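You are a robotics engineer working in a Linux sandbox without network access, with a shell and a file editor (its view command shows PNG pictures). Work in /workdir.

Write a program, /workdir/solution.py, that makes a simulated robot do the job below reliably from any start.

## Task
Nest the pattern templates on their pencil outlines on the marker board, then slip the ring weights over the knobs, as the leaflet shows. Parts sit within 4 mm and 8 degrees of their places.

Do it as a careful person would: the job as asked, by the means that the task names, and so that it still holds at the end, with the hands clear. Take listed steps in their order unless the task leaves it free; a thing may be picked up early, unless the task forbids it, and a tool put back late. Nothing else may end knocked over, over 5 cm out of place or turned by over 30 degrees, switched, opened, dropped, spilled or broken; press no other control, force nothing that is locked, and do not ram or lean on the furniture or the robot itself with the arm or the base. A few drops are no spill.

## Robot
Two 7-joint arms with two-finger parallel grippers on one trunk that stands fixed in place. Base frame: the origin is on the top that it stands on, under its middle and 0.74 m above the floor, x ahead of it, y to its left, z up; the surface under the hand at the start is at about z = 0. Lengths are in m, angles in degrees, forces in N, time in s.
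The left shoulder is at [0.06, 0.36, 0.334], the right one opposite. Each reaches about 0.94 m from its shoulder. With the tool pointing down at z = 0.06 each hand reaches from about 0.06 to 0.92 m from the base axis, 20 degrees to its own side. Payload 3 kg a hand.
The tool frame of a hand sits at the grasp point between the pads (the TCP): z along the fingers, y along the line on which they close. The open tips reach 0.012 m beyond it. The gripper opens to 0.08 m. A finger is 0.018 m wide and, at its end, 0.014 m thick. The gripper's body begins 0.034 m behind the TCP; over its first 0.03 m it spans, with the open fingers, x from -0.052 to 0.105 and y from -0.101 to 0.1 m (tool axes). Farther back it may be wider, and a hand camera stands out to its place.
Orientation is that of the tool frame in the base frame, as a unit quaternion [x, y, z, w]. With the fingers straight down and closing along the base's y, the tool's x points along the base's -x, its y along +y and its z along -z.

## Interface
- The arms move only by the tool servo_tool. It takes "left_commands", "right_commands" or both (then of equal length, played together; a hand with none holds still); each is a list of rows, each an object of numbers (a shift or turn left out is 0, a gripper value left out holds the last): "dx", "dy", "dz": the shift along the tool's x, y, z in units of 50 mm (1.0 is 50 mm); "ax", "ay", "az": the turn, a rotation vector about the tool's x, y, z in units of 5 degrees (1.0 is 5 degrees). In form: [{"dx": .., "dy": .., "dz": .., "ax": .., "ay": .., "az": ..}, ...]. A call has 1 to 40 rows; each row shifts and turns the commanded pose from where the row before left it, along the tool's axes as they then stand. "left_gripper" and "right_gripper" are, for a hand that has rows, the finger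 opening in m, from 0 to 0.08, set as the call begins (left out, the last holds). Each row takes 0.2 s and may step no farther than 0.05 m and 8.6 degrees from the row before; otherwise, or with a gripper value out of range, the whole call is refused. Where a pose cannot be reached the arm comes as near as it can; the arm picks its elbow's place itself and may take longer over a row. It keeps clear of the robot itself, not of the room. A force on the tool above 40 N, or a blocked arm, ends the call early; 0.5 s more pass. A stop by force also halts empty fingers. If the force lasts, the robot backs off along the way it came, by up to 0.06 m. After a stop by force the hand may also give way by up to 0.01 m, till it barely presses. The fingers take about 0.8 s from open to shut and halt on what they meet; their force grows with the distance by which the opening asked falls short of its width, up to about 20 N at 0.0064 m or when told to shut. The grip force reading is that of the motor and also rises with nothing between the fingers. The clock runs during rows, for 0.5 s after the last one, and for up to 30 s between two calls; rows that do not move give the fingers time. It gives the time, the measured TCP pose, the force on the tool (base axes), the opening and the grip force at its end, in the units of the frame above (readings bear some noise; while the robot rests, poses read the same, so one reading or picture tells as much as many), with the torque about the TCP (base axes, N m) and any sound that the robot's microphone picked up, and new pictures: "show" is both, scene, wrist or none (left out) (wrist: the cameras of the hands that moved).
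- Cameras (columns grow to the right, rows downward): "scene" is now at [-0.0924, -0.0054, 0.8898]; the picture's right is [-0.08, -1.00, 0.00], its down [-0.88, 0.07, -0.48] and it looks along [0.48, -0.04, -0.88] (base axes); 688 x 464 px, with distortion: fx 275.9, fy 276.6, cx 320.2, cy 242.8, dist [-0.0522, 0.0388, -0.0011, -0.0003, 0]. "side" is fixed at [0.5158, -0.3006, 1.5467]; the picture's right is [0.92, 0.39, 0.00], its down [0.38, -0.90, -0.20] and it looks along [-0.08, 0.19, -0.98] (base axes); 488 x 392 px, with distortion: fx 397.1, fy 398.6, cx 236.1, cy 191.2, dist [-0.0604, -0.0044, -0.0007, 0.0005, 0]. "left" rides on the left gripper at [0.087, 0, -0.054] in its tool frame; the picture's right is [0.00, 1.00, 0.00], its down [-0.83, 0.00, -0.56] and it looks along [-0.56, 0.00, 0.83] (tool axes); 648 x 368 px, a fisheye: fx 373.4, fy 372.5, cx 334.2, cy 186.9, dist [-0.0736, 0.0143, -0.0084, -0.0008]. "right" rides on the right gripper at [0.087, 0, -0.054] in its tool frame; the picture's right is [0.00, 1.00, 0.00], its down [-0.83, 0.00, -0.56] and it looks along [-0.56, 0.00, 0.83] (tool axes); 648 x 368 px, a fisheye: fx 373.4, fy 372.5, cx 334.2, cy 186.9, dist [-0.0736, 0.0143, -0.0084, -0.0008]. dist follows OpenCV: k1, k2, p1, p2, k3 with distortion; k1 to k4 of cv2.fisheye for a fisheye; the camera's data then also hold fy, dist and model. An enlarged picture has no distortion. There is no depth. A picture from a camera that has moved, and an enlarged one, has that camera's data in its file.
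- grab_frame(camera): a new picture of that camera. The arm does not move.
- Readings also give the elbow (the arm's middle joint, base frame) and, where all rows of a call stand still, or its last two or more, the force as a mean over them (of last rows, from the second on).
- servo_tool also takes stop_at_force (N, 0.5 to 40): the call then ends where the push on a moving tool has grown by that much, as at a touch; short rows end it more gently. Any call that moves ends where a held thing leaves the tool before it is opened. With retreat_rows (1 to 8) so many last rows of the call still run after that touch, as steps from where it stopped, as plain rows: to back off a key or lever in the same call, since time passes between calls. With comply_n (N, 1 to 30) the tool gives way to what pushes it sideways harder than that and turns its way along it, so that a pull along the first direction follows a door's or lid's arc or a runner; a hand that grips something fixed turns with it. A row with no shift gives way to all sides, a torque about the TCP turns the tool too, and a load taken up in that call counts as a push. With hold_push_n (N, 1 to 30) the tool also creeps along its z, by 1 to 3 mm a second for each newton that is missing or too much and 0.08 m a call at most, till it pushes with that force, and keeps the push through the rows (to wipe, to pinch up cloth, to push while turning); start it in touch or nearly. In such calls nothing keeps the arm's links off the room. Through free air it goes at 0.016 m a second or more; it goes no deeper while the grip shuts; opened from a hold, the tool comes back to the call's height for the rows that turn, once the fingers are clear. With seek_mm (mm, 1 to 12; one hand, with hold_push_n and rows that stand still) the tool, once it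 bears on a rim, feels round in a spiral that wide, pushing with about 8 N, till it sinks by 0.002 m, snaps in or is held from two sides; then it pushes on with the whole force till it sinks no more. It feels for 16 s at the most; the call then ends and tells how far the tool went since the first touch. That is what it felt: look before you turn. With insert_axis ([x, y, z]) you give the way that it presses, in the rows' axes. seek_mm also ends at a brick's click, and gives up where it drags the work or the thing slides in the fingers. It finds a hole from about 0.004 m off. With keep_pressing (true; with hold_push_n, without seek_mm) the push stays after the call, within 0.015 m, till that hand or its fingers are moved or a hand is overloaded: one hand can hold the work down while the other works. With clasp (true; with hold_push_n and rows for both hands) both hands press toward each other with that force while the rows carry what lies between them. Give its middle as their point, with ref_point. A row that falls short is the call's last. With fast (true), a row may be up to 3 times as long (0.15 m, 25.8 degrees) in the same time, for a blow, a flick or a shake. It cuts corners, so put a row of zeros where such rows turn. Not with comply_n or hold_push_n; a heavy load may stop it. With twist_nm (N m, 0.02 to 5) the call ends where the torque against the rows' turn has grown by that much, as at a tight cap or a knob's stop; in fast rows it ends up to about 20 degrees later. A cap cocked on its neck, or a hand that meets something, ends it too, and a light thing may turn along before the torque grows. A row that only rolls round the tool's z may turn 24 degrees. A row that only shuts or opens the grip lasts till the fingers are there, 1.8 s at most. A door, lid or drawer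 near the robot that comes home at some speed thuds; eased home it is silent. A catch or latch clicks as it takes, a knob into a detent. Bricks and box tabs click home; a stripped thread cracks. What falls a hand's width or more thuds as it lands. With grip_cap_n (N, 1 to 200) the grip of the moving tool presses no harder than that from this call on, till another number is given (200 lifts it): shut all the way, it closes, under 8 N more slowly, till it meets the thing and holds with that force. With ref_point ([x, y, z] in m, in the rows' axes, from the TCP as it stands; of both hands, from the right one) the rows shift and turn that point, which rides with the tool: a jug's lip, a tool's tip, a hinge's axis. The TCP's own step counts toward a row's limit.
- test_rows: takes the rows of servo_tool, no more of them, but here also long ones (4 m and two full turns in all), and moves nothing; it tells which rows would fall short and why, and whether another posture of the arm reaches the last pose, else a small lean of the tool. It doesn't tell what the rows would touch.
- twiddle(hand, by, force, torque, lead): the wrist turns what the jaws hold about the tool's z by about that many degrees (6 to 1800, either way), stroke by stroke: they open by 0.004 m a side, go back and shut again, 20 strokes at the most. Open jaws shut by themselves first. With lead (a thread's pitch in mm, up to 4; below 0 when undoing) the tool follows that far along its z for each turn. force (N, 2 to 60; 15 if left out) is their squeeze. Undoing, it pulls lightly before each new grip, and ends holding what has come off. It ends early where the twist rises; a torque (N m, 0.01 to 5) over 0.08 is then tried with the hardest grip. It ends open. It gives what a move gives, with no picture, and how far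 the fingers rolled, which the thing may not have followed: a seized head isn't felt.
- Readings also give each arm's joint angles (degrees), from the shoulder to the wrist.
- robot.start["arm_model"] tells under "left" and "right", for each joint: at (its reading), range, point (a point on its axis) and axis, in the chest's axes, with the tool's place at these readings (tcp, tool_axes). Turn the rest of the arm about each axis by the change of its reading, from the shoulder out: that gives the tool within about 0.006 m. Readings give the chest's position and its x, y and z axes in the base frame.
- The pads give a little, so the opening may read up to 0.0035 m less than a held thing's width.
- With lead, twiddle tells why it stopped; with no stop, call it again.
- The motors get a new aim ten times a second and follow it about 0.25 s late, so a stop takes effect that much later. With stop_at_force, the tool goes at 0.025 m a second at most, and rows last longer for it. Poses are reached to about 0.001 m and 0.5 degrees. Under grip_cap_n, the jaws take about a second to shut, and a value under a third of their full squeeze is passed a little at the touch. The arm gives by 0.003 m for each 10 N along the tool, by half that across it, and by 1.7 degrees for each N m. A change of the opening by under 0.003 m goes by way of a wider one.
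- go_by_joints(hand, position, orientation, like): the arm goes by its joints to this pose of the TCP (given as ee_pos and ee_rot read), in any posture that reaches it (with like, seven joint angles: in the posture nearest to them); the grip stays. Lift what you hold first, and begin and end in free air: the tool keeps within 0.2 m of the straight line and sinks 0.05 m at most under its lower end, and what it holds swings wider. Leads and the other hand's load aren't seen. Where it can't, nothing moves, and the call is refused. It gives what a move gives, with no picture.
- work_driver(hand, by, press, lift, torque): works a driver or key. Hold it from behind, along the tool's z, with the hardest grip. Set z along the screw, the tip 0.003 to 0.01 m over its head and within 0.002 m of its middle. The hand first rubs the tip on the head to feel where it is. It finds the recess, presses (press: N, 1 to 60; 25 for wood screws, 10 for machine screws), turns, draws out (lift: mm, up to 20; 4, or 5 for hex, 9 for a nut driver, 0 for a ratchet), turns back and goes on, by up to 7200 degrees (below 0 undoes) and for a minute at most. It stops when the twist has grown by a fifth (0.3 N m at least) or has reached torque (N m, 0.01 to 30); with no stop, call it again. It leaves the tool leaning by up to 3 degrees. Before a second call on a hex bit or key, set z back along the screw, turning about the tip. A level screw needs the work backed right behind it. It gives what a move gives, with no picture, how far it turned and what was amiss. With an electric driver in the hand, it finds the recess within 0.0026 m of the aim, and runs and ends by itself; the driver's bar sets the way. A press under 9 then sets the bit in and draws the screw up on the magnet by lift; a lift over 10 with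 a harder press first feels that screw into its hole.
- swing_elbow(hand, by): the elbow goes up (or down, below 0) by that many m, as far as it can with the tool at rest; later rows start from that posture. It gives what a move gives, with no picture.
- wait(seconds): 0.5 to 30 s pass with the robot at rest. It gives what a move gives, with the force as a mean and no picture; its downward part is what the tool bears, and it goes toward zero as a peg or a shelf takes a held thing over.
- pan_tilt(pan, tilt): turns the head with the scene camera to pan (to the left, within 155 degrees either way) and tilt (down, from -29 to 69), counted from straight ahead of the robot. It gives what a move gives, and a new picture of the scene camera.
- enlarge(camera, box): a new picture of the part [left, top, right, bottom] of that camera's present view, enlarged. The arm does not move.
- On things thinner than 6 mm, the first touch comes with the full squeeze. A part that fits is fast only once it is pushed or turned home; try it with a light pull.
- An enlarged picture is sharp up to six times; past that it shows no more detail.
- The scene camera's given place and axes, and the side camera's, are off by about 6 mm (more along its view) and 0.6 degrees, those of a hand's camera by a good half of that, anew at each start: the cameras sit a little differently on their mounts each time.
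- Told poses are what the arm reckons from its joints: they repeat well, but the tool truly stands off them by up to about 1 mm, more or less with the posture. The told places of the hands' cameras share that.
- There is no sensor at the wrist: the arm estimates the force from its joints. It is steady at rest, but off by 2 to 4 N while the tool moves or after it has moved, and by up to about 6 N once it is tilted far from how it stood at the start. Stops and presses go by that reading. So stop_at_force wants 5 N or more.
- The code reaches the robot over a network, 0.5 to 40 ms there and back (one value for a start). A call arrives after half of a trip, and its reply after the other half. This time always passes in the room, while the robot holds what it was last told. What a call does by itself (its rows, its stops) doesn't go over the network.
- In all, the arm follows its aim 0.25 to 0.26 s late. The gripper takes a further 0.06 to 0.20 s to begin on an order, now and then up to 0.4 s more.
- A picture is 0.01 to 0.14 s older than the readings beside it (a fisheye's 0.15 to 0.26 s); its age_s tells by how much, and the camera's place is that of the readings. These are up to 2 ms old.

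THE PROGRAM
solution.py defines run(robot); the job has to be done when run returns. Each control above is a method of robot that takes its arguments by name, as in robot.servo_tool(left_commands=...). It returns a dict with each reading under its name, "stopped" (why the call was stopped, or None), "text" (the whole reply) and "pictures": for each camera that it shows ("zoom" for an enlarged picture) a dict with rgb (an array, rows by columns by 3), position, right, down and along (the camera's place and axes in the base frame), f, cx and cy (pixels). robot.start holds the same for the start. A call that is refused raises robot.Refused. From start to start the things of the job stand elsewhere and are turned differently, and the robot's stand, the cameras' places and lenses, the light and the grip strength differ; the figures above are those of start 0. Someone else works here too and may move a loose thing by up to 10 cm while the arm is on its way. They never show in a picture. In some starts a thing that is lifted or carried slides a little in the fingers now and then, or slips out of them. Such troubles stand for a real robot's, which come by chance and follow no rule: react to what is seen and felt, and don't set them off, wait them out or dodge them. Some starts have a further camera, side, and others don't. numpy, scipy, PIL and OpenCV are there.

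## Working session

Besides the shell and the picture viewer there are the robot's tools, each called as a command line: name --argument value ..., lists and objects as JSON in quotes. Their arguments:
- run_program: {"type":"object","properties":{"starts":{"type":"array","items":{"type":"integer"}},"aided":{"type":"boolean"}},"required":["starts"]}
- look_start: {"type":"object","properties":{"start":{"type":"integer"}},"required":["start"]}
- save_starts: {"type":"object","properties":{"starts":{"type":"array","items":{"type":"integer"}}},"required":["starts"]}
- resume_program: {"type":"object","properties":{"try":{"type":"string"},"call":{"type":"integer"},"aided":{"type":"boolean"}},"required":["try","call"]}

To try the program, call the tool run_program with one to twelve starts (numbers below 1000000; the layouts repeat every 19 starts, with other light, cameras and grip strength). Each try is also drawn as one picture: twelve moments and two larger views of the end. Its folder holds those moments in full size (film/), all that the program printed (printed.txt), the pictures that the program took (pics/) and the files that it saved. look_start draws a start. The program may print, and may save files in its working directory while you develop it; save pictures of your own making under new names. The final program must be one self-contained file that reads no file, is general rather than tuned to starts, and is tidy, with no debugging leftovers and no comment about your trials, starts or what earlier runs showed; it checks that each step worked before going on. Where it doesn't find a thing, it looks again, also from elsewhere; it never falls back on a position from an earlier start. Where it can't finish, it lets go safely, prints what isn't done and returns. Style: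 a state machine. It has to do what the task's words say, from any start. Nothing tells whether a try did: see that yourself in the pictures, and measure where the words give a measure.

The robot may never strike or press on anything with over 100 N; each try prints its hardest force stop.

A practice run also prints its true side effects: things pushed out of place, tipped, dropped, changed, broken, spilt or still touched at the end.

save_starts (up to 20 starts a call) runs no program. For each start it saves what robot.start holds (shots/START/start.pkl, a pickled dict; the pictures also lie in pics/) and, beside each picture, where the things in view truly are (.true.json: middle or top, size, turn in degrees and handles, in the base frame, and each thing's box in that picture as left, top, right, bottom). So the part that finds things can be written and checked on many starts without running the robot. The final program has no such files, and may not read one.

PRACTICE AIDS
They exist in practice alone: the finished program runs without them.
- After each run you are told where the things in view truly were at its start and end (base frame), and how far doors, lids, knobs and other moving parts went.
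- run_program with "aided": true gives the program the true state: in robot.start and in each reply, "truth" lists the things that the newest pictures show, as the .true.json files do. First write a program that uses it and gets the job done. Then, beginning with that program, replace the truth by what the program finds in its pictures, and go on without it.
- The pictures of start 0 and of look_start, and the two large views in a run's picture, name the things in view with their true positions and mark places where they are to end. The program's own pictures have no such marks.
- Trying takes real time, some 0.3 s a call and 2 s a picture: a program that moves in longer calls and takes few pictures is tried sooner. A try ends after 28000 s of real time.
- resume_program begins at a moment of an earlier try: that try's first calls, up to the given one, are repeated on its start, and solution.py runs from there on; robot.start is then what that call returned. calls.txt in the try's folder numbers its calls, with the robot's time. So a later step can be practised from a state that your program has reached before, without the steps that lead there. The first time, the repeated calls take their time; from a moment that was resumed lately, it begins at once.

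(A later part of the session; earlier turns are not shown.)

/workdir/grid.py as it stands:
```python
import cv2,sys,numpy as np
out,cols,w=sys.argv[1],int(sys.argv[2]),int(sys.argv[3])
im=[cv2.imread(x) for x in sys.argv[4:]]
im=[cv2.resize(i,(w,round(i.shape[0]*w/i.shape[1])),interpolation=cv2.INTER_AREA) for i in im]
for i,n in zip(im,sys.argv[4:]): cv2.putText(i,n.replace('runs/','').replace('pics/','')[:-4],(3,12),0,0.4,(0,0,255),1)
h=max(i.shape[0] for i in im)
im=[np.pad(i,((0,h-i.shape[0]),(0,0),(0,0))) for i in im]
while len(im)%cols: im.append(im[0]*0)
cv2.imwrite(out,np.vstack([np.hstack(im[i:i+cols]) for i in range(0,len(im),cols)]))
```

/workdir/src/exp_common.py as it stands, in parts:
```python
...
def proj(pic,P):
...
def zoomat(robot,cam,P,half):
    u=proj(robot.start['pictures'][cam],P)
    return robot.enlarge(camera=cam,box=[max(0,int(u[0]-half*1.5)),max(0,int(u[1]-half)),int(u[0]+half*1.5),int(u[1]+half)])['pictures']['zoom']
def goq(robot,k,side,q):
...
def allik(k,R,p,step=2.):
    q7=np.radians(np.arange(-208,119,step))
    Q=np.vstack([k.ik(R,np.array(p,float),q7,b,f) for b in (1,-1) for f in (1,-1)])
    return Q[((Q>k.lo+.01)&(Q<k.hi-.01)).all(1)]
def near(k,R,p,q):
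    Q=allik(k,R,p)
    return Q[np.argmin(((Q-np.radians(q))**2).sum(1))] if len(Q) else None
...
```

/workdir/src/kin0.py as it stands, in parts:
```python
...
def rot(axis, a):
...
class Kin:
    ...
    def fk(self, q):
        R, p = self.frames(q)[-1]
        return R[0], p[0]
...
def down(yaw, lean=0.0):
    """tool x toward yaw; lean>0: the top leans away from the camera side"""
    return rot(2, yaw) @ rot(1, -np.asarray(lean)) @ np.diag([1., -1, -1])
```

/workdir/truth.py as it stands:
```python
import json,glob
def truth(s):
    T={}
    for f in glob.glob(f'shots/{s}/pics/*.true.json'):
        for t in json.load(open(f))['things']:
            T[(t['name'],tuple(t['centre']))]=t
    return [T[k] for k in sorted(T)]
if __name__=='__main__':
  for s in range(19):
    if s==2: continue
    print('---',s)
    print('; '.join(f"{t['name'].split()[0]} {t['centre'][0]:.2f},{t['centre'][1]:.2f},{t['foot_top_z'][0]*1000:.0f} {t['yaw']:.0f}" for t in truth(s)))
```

View /workdir/pics/a.png

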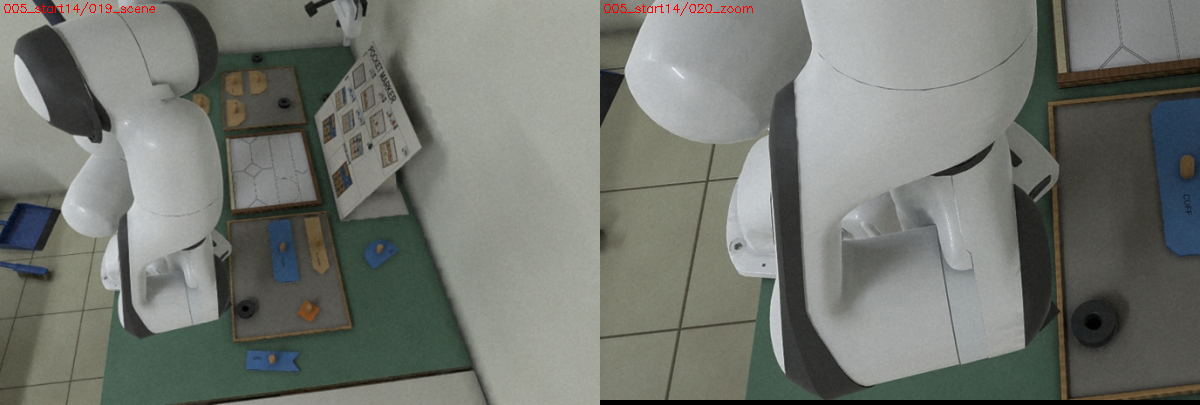

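```bash
cd /workdir; cat > t2.py <<'E'
exec(open('src/kin0.py').read()); exec(open('src/exp_common.py').read())
from truth import truth
d=pickle.load(open(f'shots/14/start.pkl','rb')); k=Kin(d,'right'); D=np.radians
for r in (0.12,0.16):
  for lean in (25,35,45,55,65):
    Q=allik(k,down(np.pi,D(lean)),[.06+r,-.36,.022],15); Q=Q[(np.abs(Q[:,0])<1.8)&(Q[:,6]<0.1)&(Q[:,6]>-3.2)]
    print(r,lean); print(np.degrees(Q).round())
for s in range(19):
  if s!=2:
    for t in truth(s):
        x,y,_=t['centre']; r=np.hypot(x-.06,abs(y)-.36)
        if r<.17: print(s,t['name'][:5],x,y,round(r,3),round(np.degrees(np.arctan2(abs(y)-.36,x-.06))),t['yaw'])
E
python t2.py
cat src/kin0.py src/exp_common.py - > solution.py <<'E'
def run(robot):
    k=Kin(robot.start,'right'); D=np.radians
    P=np.array([0.42,-0.42,0.3]); c=robot.start['pictures']['scene']['position']
    y=(P-c)/np.linalg.norm(P-c); z=np.array([0,0,-1.]); z-=y*(y@z); z/=np.linalg.norm(z)
    R=np.c_[np.cross(y,z),y,z]
    for RR in (R,R@rot(2,D(-90))):
        r=goq(robot,k,'right',near(k,RR,P+.05*z,[0,0,0,140,0,50,0]))
        zoomat(robot,'scene',P-.01*z,65)
        pickle.dump(r,open('r%d.pkl'%(RR is not R),'wb'))
    robot.servo_tool(right_commands=[dict(dx=0)],right_gripper=0.014)
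    zoomat(robot,'scene',P+.03*z,35)
E
```

```text
0.12 25
[[ -16.   32.   22.  155.  154.  -22. -148.]
 [ -25.   34.   33.  157.  141.  -24. -133.]
 [ -35.   38.   44.  160.  128.  -28. -118.]]
0.12 35
[[ 94.  38. -62. 172.  66.  55. -43.]
 [-86. -38. 118. 172.  66.  55. -43.]]
0.12 45
[[ 90.  47. -59. 166.  61.  67. -43.]
 [ 67.  27. -48. 169.  40.  49. -28.]
 [ 37.  17. -28. 171.  19.  42. -13.]
 [ -6.  14.   5. 171.  -3.  40.   2.]
 [-90. -47. 121. 166.  61.  67. -43.]]
0.12 55
[[ 84.  54. -56. 159.  55.  77. -43.]
 [ 62.  34. -45. 162.  36.  60. -28.]
 [ 33.  23. -25. 164.  17.  52. -13.]
 [ -5.  20.   4. 164.  -3.  51.   2.]
 [-72. -93. 120. 156.  74. 115. -58.]
 [-96. -54. 124. 159.  55.  77. -43.]]
0.12 65
[[  99.   89.  -58.  150.   64.  113.  -58.]
 [  79.   59.  -53.  153.   49.   85.  -43.]
 [  57.   40.  -41.  155.   33.   70.  -28.]
 [  30.   30.  -22.  157.   15.   63.  -13.]
 [  -5.   27.    4.  157.   -2.   61.    2.]
 [ -81.  -89.  122.  150.   64.  113.  -58.]
 [-101.  -59.  127.  153.   49.   85.  -43.]]
0.16 25
[[  90.   30.  -62.  173.   67.   41.  -43.]
 [ -90.  -30.  118.  173.   67.   41.  -43.]
 [ -20.   35.   26.  149.  153.  -28. -148.]
 [ -31.   38.   38.  151.  139.  -31. -133.]]
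0.16 35
[[ 91.  43. -63. 166.  63.  59. -43.]
 [ 69.  23. -52. 169.  41.  41. -28.]
 [ 39.  13. -32. 171.  19.  34. -13.]
 [ -7.  11.   5. 172.  -3.  33.   2.]
 [-89. -43. 117. 166.  63.  59. -43.]]
0.16 45
[[ 87.  51. -61. 160.  58.  71. -43.]
 [ 66.  30. -50. 163.  38.  54. -28.]
 [ 37.  19. -30. 164.  18.  46. -13.]
 [ -6.  16.   5. 165.  -3.  44.   2.]
 [-93. -51. 119. 160.  58.  71. -43.]]
0.16 55
[[101.  94. -64. 150.  70. 114. -58.]
 [ 82.  58. -58. 153.  52.  81. -43.]
 [ 61.  37. -47. 156.  35.  65. -28.]
 [ 33.  25. -27. 157.  16.  57. -13.]
 [ -5.  22.   4. 158.  -2.  55.   2.]
 [-79. -94. 116. 150.  70. 114. -58.]
 [-98. -58. 122. 153.  52.  81. -43.]]
0.16 65
[[ 94.  92. -61. 143.  62. 114. -58.]
 [ 76.  63. -55. 146.  47.  89. -43.]
 [ 57.  43. -43. 149.  31.  75. -28.]
 [ 30.  32. -24. 150.  15.  68. -13.]
 [ -5.  29.   4. 151.  -2.  66.   2.]
 [-86. -92. 119. 143.  62. 114. -58.]]
0 vent  0.177 -0.43 0.136 31 125.0
3 ring  0.111 0.216 0.153 -70 -18.0
4 pocke 0.164 0.227 0.169 -52 -97.0
4 vent  0.1 -0.47 0.117 70 30.0
5 zip g 0.106 -0.229 0.139 -71 95.0
6 zip g 0.075 -0.234 0.127 -83 34.0
9 pocke 0.043 0.52 0.161 96 56.0
10 cuff  0.174 -0.47 0.158 44 109.0
12 sleev 0.171 -0.418 0.125 28 -84.0
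13 vent  0.123 -0.466 0.123 59 -155.0
14 pocke 0.156 0.221 0.169 -55 88.0
14 vent  0.139 -0.453 0.122 50 91.0
14 vent  0.166 -0.3 0.122 -30 23.0
15 vent  0.174 -0.452 0.146 39 -140.0
16 diamo 0.156 -0.246 0.149 -50 143.0
17 pocke 0.225 0.322 0.169 -13 -90.0
17 vent  0.104 -0.241 0.127 -70 -143.0
18 sleev 0.137 -0.234 0.148 -59 101.0
```

run_program --starts '[14]'

```text
start 14: the program ran to its end; ended at 6 s after 6 calls; force stops 0; side effects: none; picture: runs/006_start14/film.png
truly, at the start (base frame, m): marker board middle [0.365, -0.093, 0.007], turned -89.0 degrees; pocket flap template middle [0.275, 0.322, 0.021], turned -90.0 degrees; pocket flap template middle [0.275, 0.168, 0.021], turned 90.0 degrees; diamond gusset template middle [0.408, -0.542, 0.021], turned -175.0 degrees; vent gusset template middle [0.139, -0.453, 0.015], turned 91.0 degrees; vent gusset template middle [0.166, -0.3, 0.015], turned 23.0 degrees; pocket flap template middle [0.362, 0.322, 0.021], turned 90.0 degrees; pocket flap template middle [0.156, 0.221, 0.015], turned 88.0 degrees; cuff template middle [0.368, -0.372, 0.021], turned -90.0 degrees; zip guard template middle [0.613, -0.404, 0.015], turned 30.0 degrees; placket template middle [0.457, -0.368, 0.021], turned -90.0 degrees; sleeve tab template middle [0.315, -0.642, 0.015], turned 171.0 degrees; ring weight middle [0.597, 0.205, 0.007], turned 127.0 degrees; ring weight middle [0.441, 0.189, 0.013], turned -1.0 degrees; ring weight middle [0.371, 0.472, 0.007], turned 81.0 degrees; ring weight middle [0.149, 0.055, 0.007], turned 157.0 degrees
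truly, at the end (base frame, m): marker board middle [0.365, -0.093, 0.007], turned -89.0 degrees; pocket flap template middle [0.275, 0.322, 0.021], turned -90.0 degrees; pocket flap template middle [0.275, 0.168, 0.021], turned 90.0 degrees; diamond gusset template middle [0.408, -0.542, 0.021], turned -175.0 degrees; vent gusset template middle [0.139, -0.453, 0.015], turned 91.0 degrees; vent gusset template middle [0.166, -0.3, 0.015], turned 23.0 degrees; pocket flap template middle [0.362, 0.322, 0.021], turned 90.0 degrees; pocket flap template middle [0.156, 0.221, 0.015], turned 88.0 degrees; cuff template middle [0.368, -0.372, 0.021], turned -90.0 degrees; zip guard template middle [0.613, -0.404, 0.015], turned 30.0 degrees; placket template middle [0.457, -0.368, 0.021], turned -90.0 degrees; sleeve tab template middle [0.315, -0.642, 0.015], turned 171.0 degrees; ring weight middle [0.597, 0.205, 0.007], turned 127.0 degrees; ring weight middle [0.441, 0.189, 0.013], turned -1.0 degrees; ring weight middle [0.371, 0.472, 0.007], turned 81.0 degrees; ring weight middle [0.149, 0.055, 0.007], turned 157.0 degrees
go 1.9 None [ 0.4114 -0.4583  0.2691] [ -8. -17.  14. 152. -47.  72.  44.] dq [ 0.8 -0.2 -1.   0.2 -0.3 -0.1  0.2] dp [-0.0004 -0.0006  0.0001] [-0.3, -0.8, -0.6] 1.0 []
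go 4.7 None [ 0.4114 -0.4583  0.2691] [  5. -16.   2. 151. -50.  75. -44.] dq [-2.5  0.1  2.4  0.   0.4 -0.4 -0.4] dp [-0.0004  0.     -0.0004] [-0.6, 0.2, 1.3] 1.4 []
```

```bash
cd /workdir; cat > dev.py <<'E'
import json,glob,cv2,numpy as np,pickle
def load(f):
    p={k:(np.array(v) if isinstance(v,list) else v) for k,v in json.load(open(f[:-4]+'.json')).items()}
    p['rgb']=cv2.imread(f)[:,:,::-1].copy(); return p
E
cat > t3.py <<'E'
exec(open('src/kin0.py').read()); exec(open('src/exp_common.py').read())
from dev import *
F=sorted(glob.glob('runs/006_start14/pics/*zoom.png'))
out=[]
for f,i in zip(F,(0,1,1)):
    pic=load(f); r=pickle.load(open(f'runs/006_start14/r{i}.pkl','rb'))
    R=Rotation.from_quat(r['right_ee_rot']).as_matrix(); p=np.array(r['right_ee_pos'])
    s=.0005 if len(out)<2 else .0002
    u,v=np.meshgrid(np.arange(-240,240)*s,np.arange(-400,100)*s)
    P=p+u[...,None]*R[:,i]+v[...,None]*R[:,2]
    m=proj(pic,P).astype('f4'); im=cv2.remap(pic['rgb'],m,None,cv2.INTER_LINEAR)
    im=cv2.convertScaleAbs(im,alpha=1.5)
    for a in range(0,500,40):
        for b in range(0,480,40): cv2.circle(im,(b,a),1,(255,0,0) if a!=400 and b!=240 else (255,255,0),-1)
    out.append(im)
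cv2.imwrite('pics/a.png',np.hstack(out)[:,:,::-1])
E
python t3.py
```

```text
(no output)
```

View /workdir/pics/a.png

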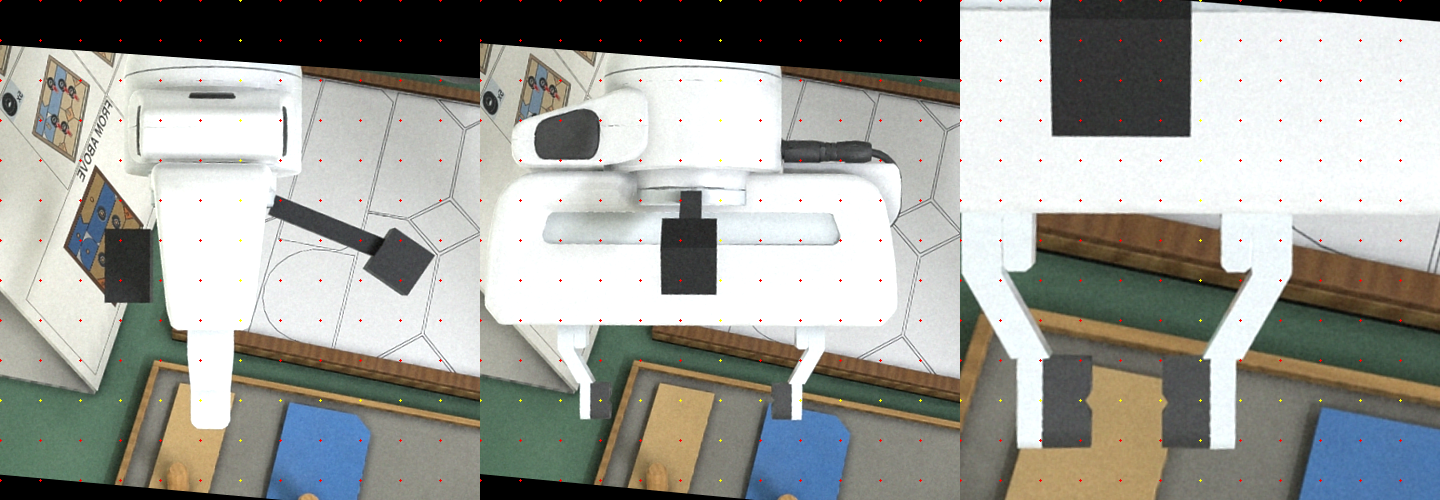

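```bash
cd /workdir; cat src/kin0.py src/exp_common.py - > solution.py <<'E'
def rowto(R0,p0,R1,p1):
    d=R0.T@(p1-p0)/.05; a=np.degrees(Rotation.from_matrix(R0.T@R1).as_rotvec())/5
    return dict(zip(('dx','dy','dz','ax','ay','az'),map(float,np.r_[d,a])))
def run(robot):
    k=Kin(robot.start,'right'); D=np.radians; S=np.array([.06,-.36,0]); log=open('log.txt','w')
    def probe(r,az,yaw,lean,z=.023):
        a=D(az); u=np.array([np.cos(a),np.sin(a),0])
        R0=Rotation.from_quat(r['right_ee_rot']).as_matrix(); p0=np.array(r['right_ee_pos'])
        r0=np.linalg.norm((p0-S)[:2])
        P=[(R0,p0)]+[(rot(2,a*f)@R0,S+rot(2,a*f)@(p0-S)) for f in (.25,.5,.75,1)]
        R1=down(a+D(yaw),D(lean))
        P+=[(R1,S+rr*u+[0,0,z]) for rr in np.arange(.185,.08,-.003)]
        t=robot.test_rows(right_commands=[rowto(*P[i],*P[i+1]) for i in range(len(P)-1)])['text']
        import re
        m=re.search(r'\(row (\d+): (.*?); short by ([\d.]+)',t)
        print(az,yaw,lean,z,(round(.185-.003*(int(m[1])-5),3),m[2],m[3]) if m else t,file=log,flush=True)
    r=goq(robot,k,'right',near(k,down(np.pi,D(45)),S+[.25,0,.1],[0,0,0,160,0,50,0]))
    robot.servo_tool(right_commands=[dict(dx=0)],right_gripper=0.03)
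    for az in (0,-30,-50,-70,-90,50,80):
        for lean in (42,48,55): probe(r,az,180,lean)
    for yaw in (160,200): probe(r,-70,yaw,48)
    probe(r,-70,180,48,.04)
    r=goq(robot,k,'right',near(k,down(0,0),S+[.22,0,.1],[0,16,0,160,-155,0,-35]))
    for az in (0,-50,-70,80):
        for lean in (0,-12,-24): probe(r,az,0,lean)
    for az in (0,-70):
        probe(r,az,30,0); probe(r,az,-30,0)
E
```

```text
(no output)
```

run_program --starts '[14]'

```text
start 14: the program ran to its end; ended at 7 s after 43 calls; force stops 0; side effects: none; picture: runs/007_start14/film.png
truly, at the start (base frame, m): marker board middle [0.365, -0.093, 0.007], turned -89.0 degrees; pocket flap template middle [0.275, 0.322, 0.021], turned -90.0 degrees; pocket flap template middle [0.275, 0.168, 0.021], turned 90.0 degrees; diamond gusset template middle [0.408, -0.542, 0.021], turned -175.0 degrees; vent gusset template middle [0.139, -0.453, 0.015], turned 91.0 degrees; vent gusset template middle [0.166, -0.3, 0.015], turned 23.0 degrees; pocket flap template middle [0.362, 0.322, 0.021], turned 90.0 degrees; pocket flap template middle [0.156, 0.221, 0.015], turned 88.0 degrees; cuff template middle [0.368, -0.372, 0.021], turned -90.0 degrees; zip guard template middle [0.613, -0.404, 0.015], turned 30.0 degrees; placket template middle [0.457, -0.368, 0.021], turned -90.0 degrees; sleeve tab template middle [0.315, -0.642, 0.015], turned 171.0 degrees; ring weight middle [0.597, 0.205, 0.007], turned 127.0 degrees; ring weight middle [0.441, 0.189, 0.013], turned -1.0 degrees; ring weight middle [0.371, 0.472, 0.007], turned 81.0 degrees; ring weight middle [0.149, 0.055, 0.007], turned 157.0 degrees
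truly, at the end (base frame, m): marker board middle [0.365, -0.093, 0.007], turned -89.0 degrees; pocket flap template middle [0.275, 0.322, 0.021], turned -90.0 degrees; pocket flap template middle [0.275, 0.168, 0.021], turned 90.0 degrees; diamond gusset template middle [0.408, -0.542, 0.021], turned -175.0 degrees; vent gusset template middle [0.139, -0.453, 0.015], turned 91.0 degrees; vent gusset template middle [0.166, -0.3, 0.015], turned 23.0 degrees; pocket flap template middle [0.362, 0.322, 0.021], turned 90.0 degrees; pocket flap template middle [0.156, 0.221, 0.015], turned 88.0 degrees; cuff template middle [0.368, -0.372, 0.021], turned -90.0 degrees; zip guard template middle [0.613, -0.404, 0.015], turned 30.0 degrees; placket template middle [0.457, -0.368, 0.021], turned -90.0 degrees; sleeve tab template middle [0.315, -0.642, 0.015], turned 171.0 degrees; ring weight middle [0.597, 0.205, 0.007], turned 127.0 degrees; ring weight middle [0.441, 0.189, 0.013], turned -1.0 degrees; ring weight middle [0.371, 0.472, 0.007], turned 81.0 degrees; ring weight middle [0.149, 0.055, 0.007], turned 157.0 degrees
go 1.4 None [ 0.31 -0.36  0.1 ] [  0.   7.  -0. 152.   0.  66.   0.] dq [ 0.3 -0.2 -0.3  0.1  0.2 -0.1 -0.2] dp [-0.0004 -0.0001  0.0005] [0.5, 1.9, 0.6] 0.7 []
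go 7.2 None [ 0.28 -0.36  0.1 ] [  52.    7.  -58.  158. -163.  -19.  -22.] dq [ 3.4  0.2 -3.8  0.4  1.1  0.2 -1.5] dp [-0.0005 -0.0003 -0.0001] [-0.6, -0.4, -0.8] 2.3 []
```

```bash
cd /workdir; cat runs/007*/log.txt
```

```text
0 180 42 0.023 (0.134, "the arm would meet the robot's body", '0.006')
0 180 48 0.023 (0.125, "the arm would meet the robot's body", '0.004')
0 180 55 0.023 (0.113, "the arm would meet the robot's body", '0.004')
-30 180 42 0.023 (0.131, "the arm would meet the robot's body", '0.004')
-30 180 48 0.023 (0.119, "the arm would meet the robot's body", '0.006')
-30 180 55 0.023 (0.11, "the arm would meet the robot's body", '0.003')
-50 180 42 0.023 (0.128, "the arm would meet the robot's body", '0.004')
-50 180 48 0.023 (0.116, "the arm would meet the robot's body", '0.006')
-50 180 55 0.023 (0.107, "the arm would meet the robot's body", '0.003')
-70 180 42 0.023 (0.125, "the arm would meet the robot's body", '0.004')
-70 180 48 0.023 (0.113, "the arm would meet the robot's body", '0.006')
-70 180 55 0.023 (0.104, "the arm would meet the robot's body", '0.003')
-90 180 42 0.023 (0.122, "the arm would meet the robot's body", '0.006')
-90 180 48 0.023 (0.113, "the arm would meet the robot's body", '0.004')
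-90 180 55 0.023 (0.101, "the arm would meet the robot's body", '0.004')
50 180 42 0.023 (0.14, "the arm would meet the robot's body", '0.003')
50 180 48 0.023 (0.128, "the arm would meet the robot's body", '0.004')
50 180 55 0.023 (0.116, "the arm would meet the robot's body", '0.005')
80 180 42 0.023 (0.137, "the arm would meet the robot's body", '0.006')
80 180 48 0.023 (0.128, "the arm would meet the robot's body", '0.004')
80 180 55 0.023 (0.116, "the arm would meet the robot's body", '0.004')
-70 160 48 0.023 (0.116, "the arm would meet the robot's body", '0.006')
-70 200 48 0.023 (0.116, "the arm would meet the robot's body", '0.006')
-70 180 48 0.04 (0.113, "the arm would meet the robot's body", '0.006')
0 0 0 0.023 (0.149, "the arm would meet the robot's body", '0.005')
0 0 -12 0.023 (0.137, "the arm would meet the robot's body", '0.006')
0 0 -24 0.023 (0.125, "the arm would meet the robot's body", '0.005')
-50 0 0 0.023 (0.143, "the arm would meet the robot's body", '0.005')
-50 0 -12 0.023 (0.131, "the arm would meet the robot's body", '0.006')
-50 0 -24 0.023 (0.119, "the arm would meet the robot's body", '0.005')
-70 0 0 0.023 (0.14, "the arm would meet the robot's body", '0.005')
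-70 0 -12 0.023 (0.128, "the arm would meet the robot's body", '0.006')
-70 0 -24 0.023 (0.116, "the arm would meet the robot's body", '0.006')
80 0 0 0.023 (0.152, "the arm would meet the robot's body", '0.003')
80 0 -12 0.023 (0.14, "the arm would meet the robot's body", '0.004')
80 0 -24 0.023 (0.128, "the arm would meet the robot's body", '0.004')
0 30 0 0.023 (0.152, "the arm would meet the robot's body", '0.005')
0 -30 0 0.023 (0.152, "the arm would meet the robot's body", '0.003')
-70 30 0 0.023 (0.143, "the arm would meet the robot's body", '0.006')
-70 -30 0 0.023 (0.185, "the arm would meet the robot's body", '0.05')
```

```bash
cd /workdir; cat >> src/exp_common.py <<'E'
CAM=np.array([.087,0,-.054])
def camto(robot,k,side,c,yaw,lean):
    R=down(np.radians(yaw),np.radians(lean)); p=np.array(c)-R@CAM
    Q=allik(k,R,p); q=Q[np.argmin(np.abs(Q[:,2])+.3*np.abs(Q[:,4]))]
    R,p=k.fk(q)
    return robot.go_by_joints(hand=side,position=p.tolist(),orientation=Rotation.from_matrix(R).as_quat().tolist(),like=np.degrees(q).tolist())
E
cat src/kin0.py src/exp_common.py - > solution.py <<'E'
def run(robot):
    K={s:Kin(robot.start,s) for s in ('left','right')}
    def z(side,box):
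        r=robot.enlarge(camera=side,box=box); p=r['pictures']['zoom']; print(box,p['f'],p['cx'],p['cy'],p['rgb'].shape)
    camto(robot,K['left'],'left',[.3,.32,.5],180,34)
    camto(robot,K['right'],'right',[.3,-.32,.5],180,34)
    for s in K: z(s,[60,60,608,314])
    camto(robot,K['right'],'right',[.334,.011,.6],165,34)
    z('right',[229,82,439,292])
    for a in (0,1):
        for b in (0,1): z('right',[234+a*90,82+b*100,344+a*90,192+b*100])
    for c in ([.271,-.285],[.277,-.423],[.368,-.272],[.457,-.268],[.4,-.544]):
        camto(robot,K['right'],'right',c+[.42],180,34)
        h=35 if c[0]<.3 else 95
        z('right',[334-h,187-h,334+h,187+h])
    camto(robot,K['right'],'right',[.587,-.449,.3],90,34); z('right',[254,107,414,267])
    camto(robot,K['left'],'left',[.362,.268,.42],180,34); z('left',[254,107,414,267])
    camto(robot,K['left'],'left',[.452,.371,.3],180,34); z('left',[294,147,374,227])
    camto(robot,K['left'],'left',[.36,.371,.12],180,0); z('left',[234,87,434,287]); robot.grab_frame(camera='left')
    camto(robot,K['left'],'left',[.5,.416,.12],180,0); z('left',[150,87,520,367]); z('left',[60,60,608,314]); robot.grab_frame(camera='left')
E
```

```text
(no output)
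```

run_program --starts '[0]'

```text
start 0: the program ran to its end; ended at 23 s after 33 calls; force stops 0; side effects: none; picture: runs/008_start0/film.png
truly, at the start (base frame, m): marker board middle [0.334, 0.011, 0.007], turned 165.0 degrees; pocket flap template middle [0.634, 0.416, 0.015], turned 94.0 degrees; pocket flap template middle [0.275, 0.268, 0.021], turned 90.0 degrees; diamond gusset template middle [0.271, -0.285, 0.021], turned -4.0 degrees; vent gusset template middle [0.177, -0.43, 0.015], turned 125.0 degrees; vent gusset template middle [0.277, -0.423, 0.021], turned 57.0 degrees; pocket flap template middle [0.362, 0.422, 0.021], turned 90.0 degrees; pocket flap template middle [0.362, 0.268, 0.021], turned -90.0 degrees; cuff template middle [0.368, -0.272, 0.021], turned -90.0 degrees; zip guard template middle [0.587, -0.449, 0.015], turned 87.0 degrees; placket template middle [0.457, -0.268, 0.021], turned -90.0 degrees; sleeve tab template middle [0.4, -0.544, 0.015], turned -161.0 degrees; ring weight middle [0.453, 0.459, 0.013], turned -90.0 degrees; ring weight middle [0.267, 0.449, 0.013], turned -86.0 degrees; ring weight middle [0.464, 0.56, 0.007], turned -76.0 degrees; ring weight middle [0.452, 0.371, 0.013], turned 1.0 degrees
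truly, at the end (base frame, m): marker board middle [0.334, 0.011, 0.007], turned 165.0 degrees; pocket flap template middle [0.634, 0.416, 0.015], turned 94.0 degrees; pocket flap template middle [0.275, 0.268, 0.021], turned 90.0 degrees; diamond gusset template middle [0.271, -0.285, 0.021], turned -4.0 degrees; vent gusset template middle [0.177, -0.43, 0.015], turned 125.0 degrees; vent gusset template middle [0.277, -0.423, 0.021], turned 57.0 degrees; pocket flap template middle [0.362, 0.422, 0.021], turned 90.0 degrees; pocket flap template middle [0.362, 0.268, 0.021], turned -90.0 degrees; cuff template middle [0.368, -0.272, 0.021], turned -90.0 degrees; zip guard template middle [0.587, -0.449, 0.015], turned 87.0 degrees; placket template middle [0.457, -0.268, 0.021], turned -90.0 degrees; sleeve tab template middle [0.4, -0.544, 0.015], turned -161.0 degrees; ring weight middle [0.453, 0.459, 0.013], turned -90.0 degrees; ring weight middle [0.267, 0.449, 0.013], turned -86.0 degrees; ring weight middle [0.464, 0.56, 0.007], turned -76.0 degrees; ring weight middle [0.452, 0.371, 0.013], turned 1.0 degrees
[60, 60, 608, 314] 313.3 324.2 323.7 (648, 648, 3)
[60, 60, 608, 314] 313.3 324.2 323.7 (648, 648, 3)
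[229, 82, 439, 292] 1073.6 324.6 323.6 (648, 648, 3)
[234, 82, 344, 192] 2060.2 590.8 618.4 (648, 648, 3)
[234, 182, 344, 292] 2060.2 590.8 27.4 (648, 648, 3)
[324, 82, 434, 192] 2060.2 59.2 618.4 (648, 648, 3)
[324, 182, 434, 292] 2060.2 59.2 27.4 (648, 648, 3)
[299, 152, 369, 222] 2417.3 325.5 323.3 (648, 648, 3)
[299, 152, 369, 222] 2417.3 325.5 323.3 (648, 648, 3)
[239, 92, 429, 282] 1202.6 324.6 323.3 (648, 648, 3)
[239, 92, 429, 282] 1202.6 324.6 323.3 (648, 648, 3)
[239, 92, 429, 282] 1202.6 324.6 323.3 (648, 648, 3)
[254, 107, 414, 267] 1451.9 324.8 323.5 (648, 648, 3)
[254, 107, 414, 267] 1451.9 324.8 323.5 (648, 648, 3)
[294, 147, 374, 227] 2417.3 324.9 323.3 (648, 648, 3)
[234, 87, 434, 287] 1134.9 324.6 323.3 (648, 648, 3)
[150, 87, 520, 367] 518.7 322.0 245.9 (648, 648, 3)
[60, 60, 608, 314] 313.3 324.2 323.7 (648, 648, 3)
```

```bash
cd /workdir; F=($(ls runs/008*/pics/*.png | grep -v 000_)); python grid.py pics/a.png 2 648 ${F[@]:0:2};  python grid.py pics/b.png 4 350 ${F[@]:7:12}
```

```text
(no output)
```

View /workdir/pics/a.png

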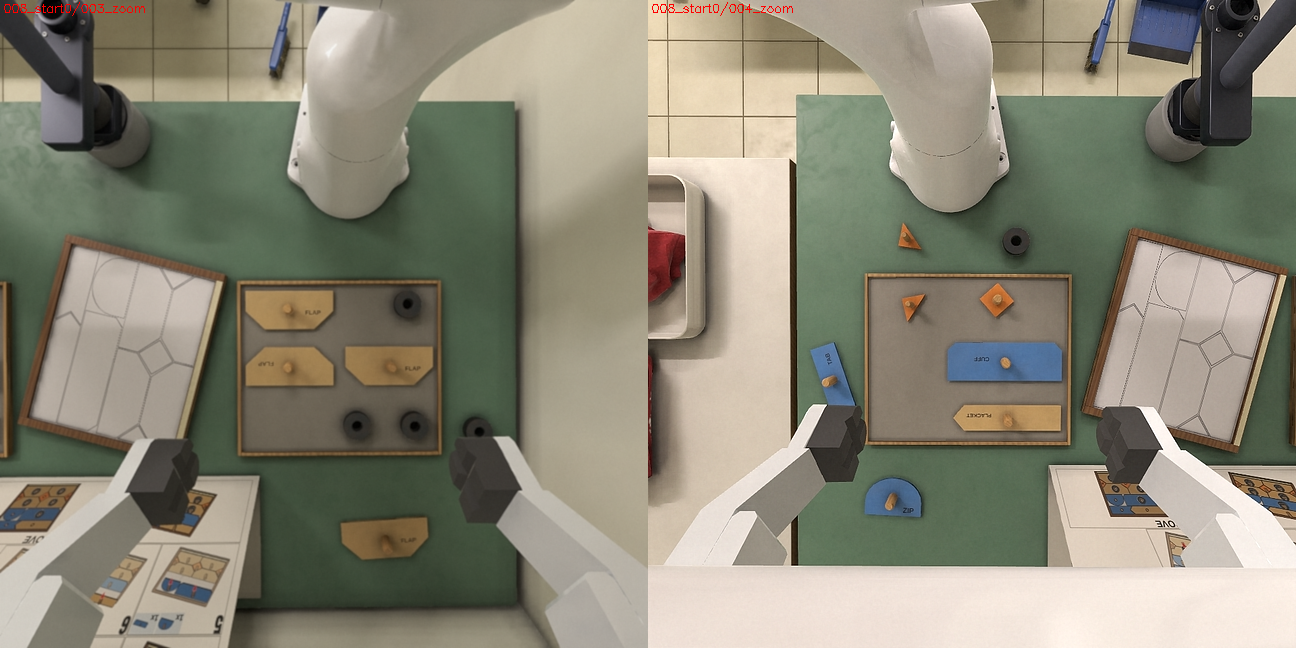

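View /workdir/pics/b.png

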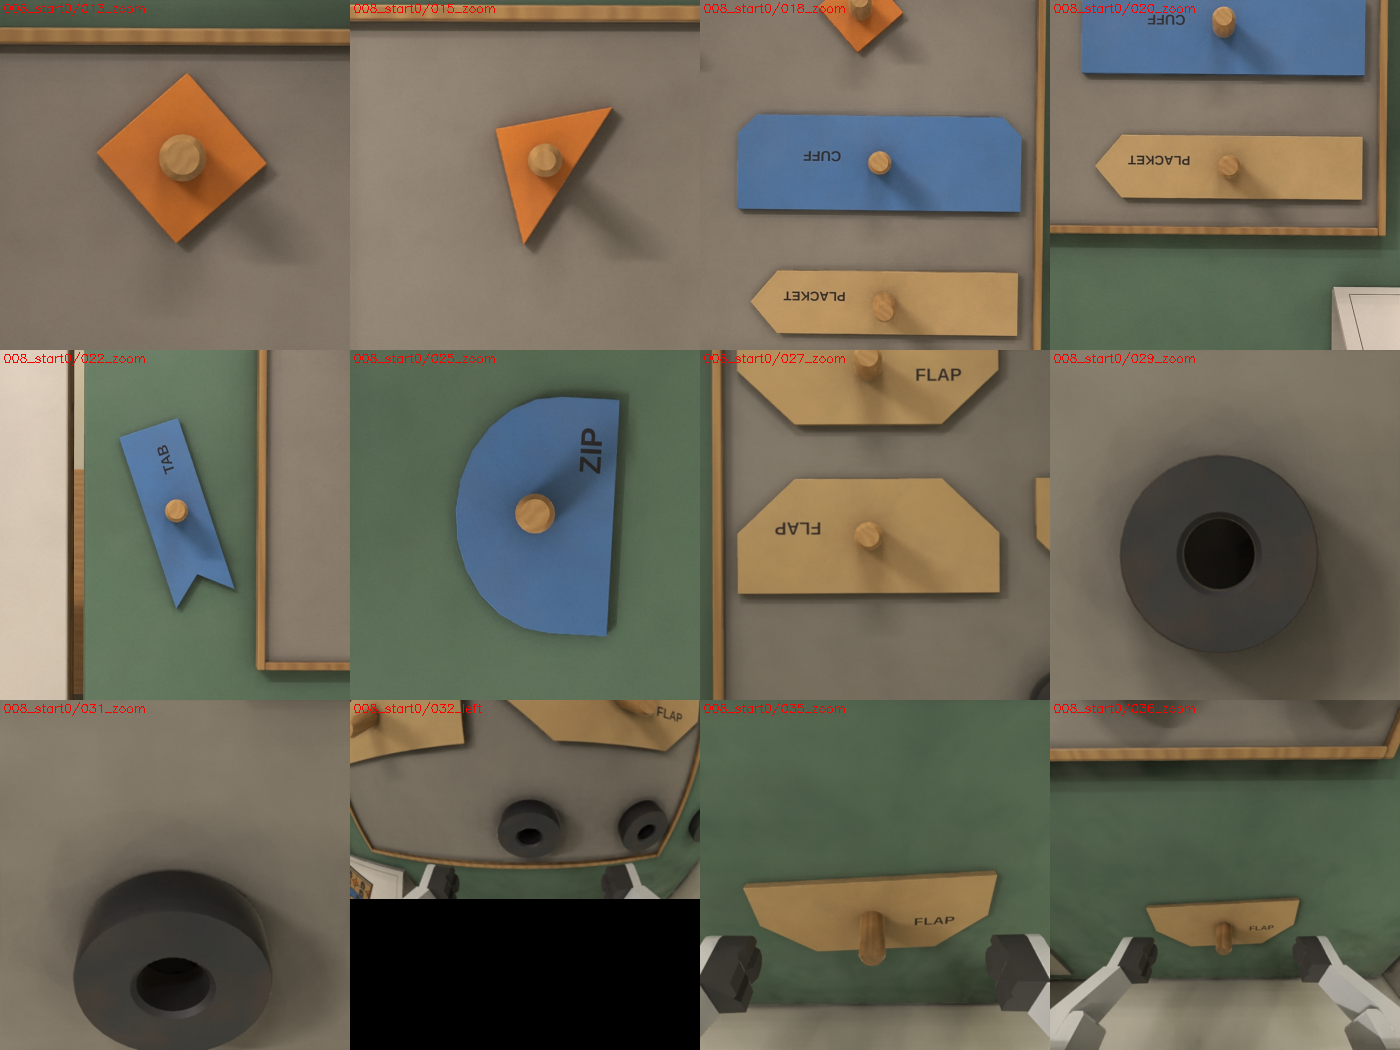

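```bash
cd /workdir; cat > t4.py <<'E'
exec(open('src/kin0.py').read()); exec(open('src/exp_common.py').read())
from dev import *
F=sorted(glob.glob('runs/008*/pics/*zoom.png'))
def rect(pic,c,yaw,z,w,h,s):
    u,v=np.meshgrid((np.arange(w)-w/2)*s,-(np.arange(h)-h/2)*s)
    P=np.stack([u,v,0*u],-1)@rot(2,np.radians(yaw)).T+[c[0],c[1],z]
    return cv2.remap(pic['rgb'],proj(pic,P).astype('f4'),None,cv2.INTER_CUBIC)
for f,n,c,yaw,z,size in [(F[7],'dia',[.271,-.285],-4,.010,(54,54)),(F[8],'vent',[.277,-.423],57,.010,(27,52)),(F[9],'cuff',[.368,-.272],-90,.01,(180,60)),(F[10],'plack',[.457,-.268],-90,.01,(170,40)),(F[11],'tab',[.4,-.544],-161,.004,(116,40)),(F[12],'zip',[.587,-.449],87,.004,(90,60)),(F[13],'flap',[.362,.268],-90,.01,(135,59))]:
    s=.0001; im=rect(load(f),c,yaw,z,2100,900,s).astype(float)+1
    a=np.log(im[...,0]/im[...,2]); a=(im[...,2]-im[...,0]*.5-im[...,1]*.5) if n in('cuff','tab','zip') else im[...,0]-im[...,2]
    a=cv2.GaussianBlur(a,(0,0),2)
    th=(np.percentile(a[330:570,900:1200],60)+np.median(a[450-size[1]*5-20:450+size[1]*5+20,[1050-size[0]*5-60,1050+size[0]*5+60]]))/2
    cs,_=cv2.findContours((a>th).astype('u1'),cv2.RETR_EXTERNAL,cv2.CHAIN_APPROX_NONE)
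    cc=[x for x in cs if cv2.pointPolygonTest(x,(1050,450),False)>0][0]
    P=(cv2.approxPolyDP(cc,5 if n=='zip' else 10,True)[:,0]-[1050,450])*[.1,-.1]
    o=(P.max(0)+P.min(0))/2
    print(n,o,np.ptp(P,axis=0),(P-o).round(1).tolist())
    cn=np.array(c)+rot(2,np.radians(yaw))[:2,:2]@o/1000
    k=rect(load(f),cn,yaw,z+.024,300,300,.0001)
    for i in range(0,300,10): cv2.circle(k,(i,150),1 if i%50==0 else 0,(0,0,0),-1); cv2.circle(k,(150,i),1 if i%50==0 else 0,(0,0,0),-1)
    cv2.imwrite(f'pics/k_{n}.png',k[:,:,::-1])
k=rect(load(F[14]),[.456,.375],0,.02,300,300,.00016); k=cv2.convertScaleAbs(k,alpha=2.5); cv2.imwrite('pics/k_zring.png',k[:,:,::-1])
B=np.max([rect(load(f),[.334,.011],165,.006,1300,1100,.00025) if False else rect(load(f),[.334,.011],165,.006,1300,1100,.00025) for f in F[3:7]],0)
cv2.imwrite('pics/b.png',B[:,:,::-1])
E
python t4.py; python grid.py pics/a.png 4 300 pics/k_*.png
```

```text
dia [-4.7  0.2] [53. 53.] [[-0.3, 26.5], [-26.5, -0.3], [0.3, -26.5], [26.5, 0.3]]
vent [-2.5   5.65] [26.8 50.7] [[13.0, 25.4], [-13.4, -0.2], [13.4, -25.4]]
cuff [-1.8  -5.25] [178.6  60.5] [[-88.8, 30.2], [-89.3, -16.6], [-77.3, -28.8], [76.7, -30.2], [89.3, -18.0], [89.1, 29.2]]
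plack [-1.35 -5.5 ] [167.7  40. ] [[-83.8, 20.0], [-83.5, -18.9], [67.0, -20.0], [83.8, -0.5], [67.1, 19.5]]
tab [ 4.75 -2.25] [114.7  40.3] [[-57.0, 20.2], [-41.4, 0.2], [-57.4, -19.2], [57.4, -20.2], [57.2, 19.0]]
zip [ 2.15 -2.35] [89.1 59.1] [[-43.0, 2.0], [-44.6, -7.5], [-44.2, -29.6], [44.4, -29.6], [44.6, -9.5], [43.0, 1.7], [38.8, 10.4], [32.6, 17.5], [22.3, 24.6], [11.7, 28.2], [1.1, 29.6], [-11.0, 28.4], [-22.4, 24.6], [-31.4, 18.8], [-38.6, 11.0]]
flap [3.5  6.25] [136.6  59.5] [[68.3, 29.8], [-68.0, 29.8], [-68.3, -1.3], [-38.4, -29.8], [38.4, -29.6], [68.2, -1.2]]
```

View /workdir/pics/a.png

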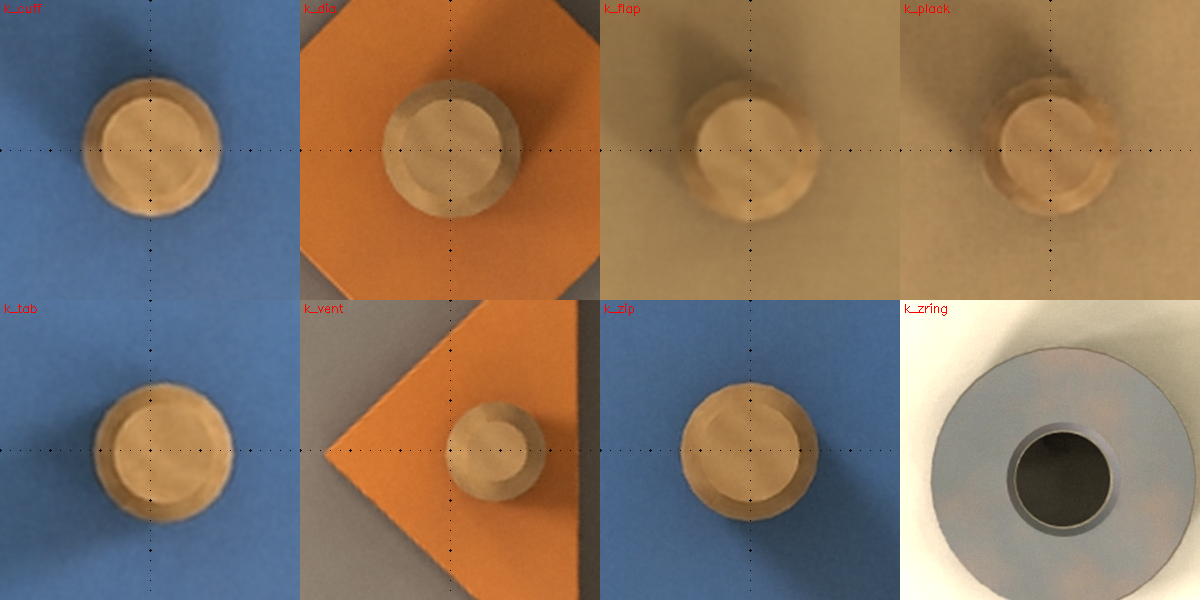

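View /workdir/pics/b.png

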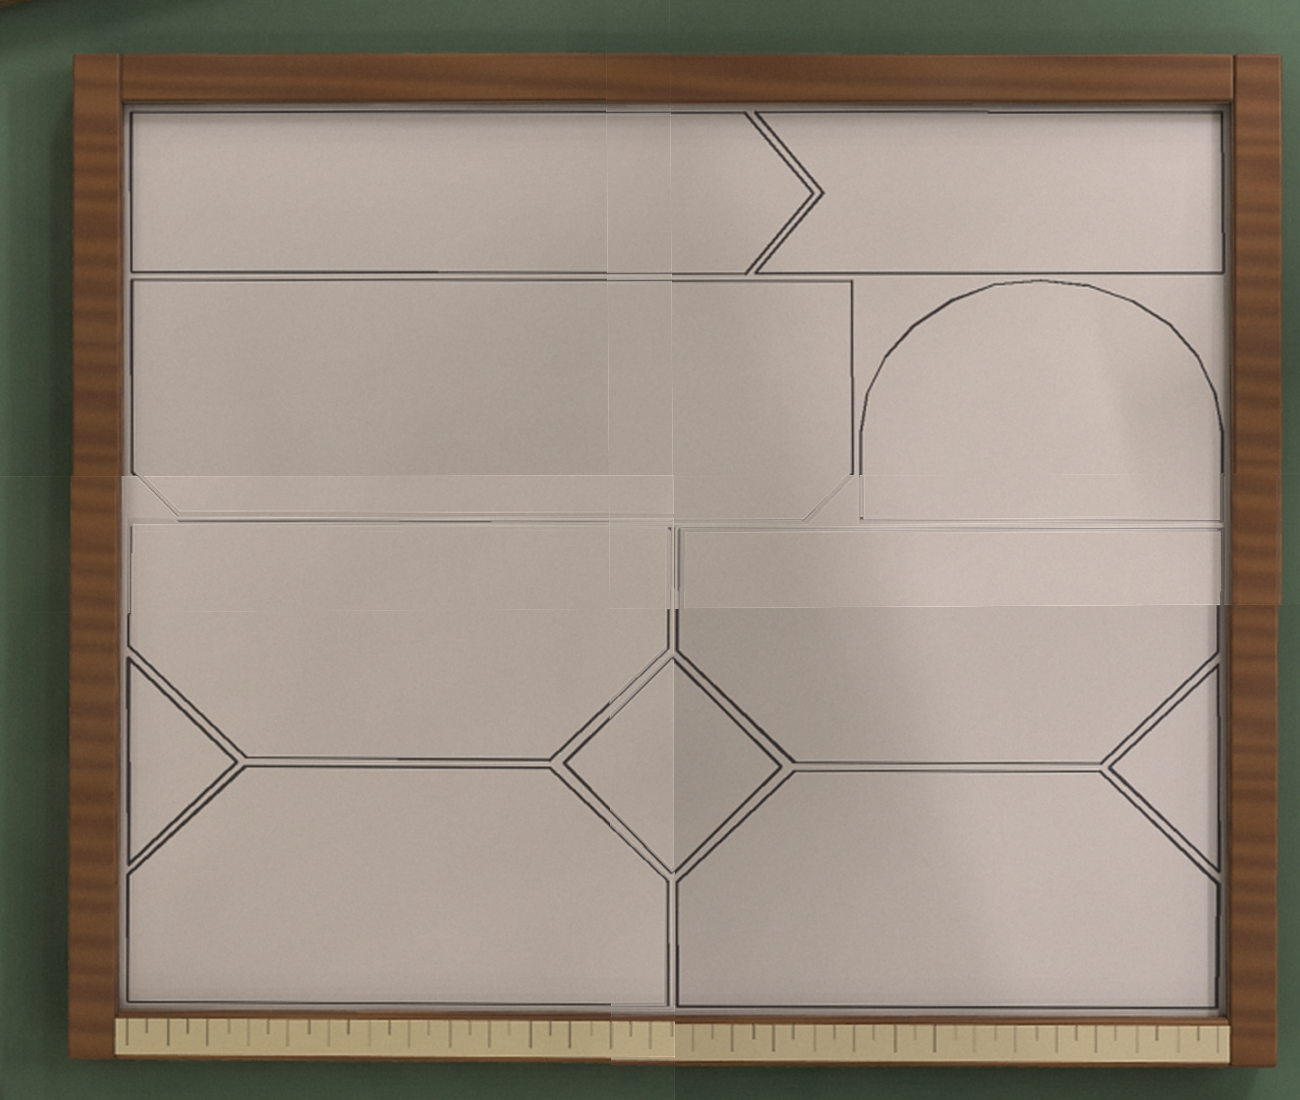

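```bash
cd /workdir; cat src/kin0.py src/exp_common.py - > solution.py <<'E'
def run(robot):
    K={s:Kin(robot.start,s) for s in ('left','right')}
    def z(side,box): robot.enlarge(camera=side,box=box)
    camto(robot,K['left'],'left',[.32,.3,.52],180,18)
    camto(robot,K['right'],'right',[.32,-.3,.52],180,18)
    for s in K: z(s,[44,60,624,314])
    camto(robot,K['right'],'right',[.3,-.05,.45],180,30); z('right',[44,60,624,314])
    camto(robot,K['right'],'right',[.32,-.3,.52],180,18)
    camto(robot,K['left'],'left',[.3,.08,.45],180,30); z('left',[44,60,624,314])
E
```

```text
(no output)
```

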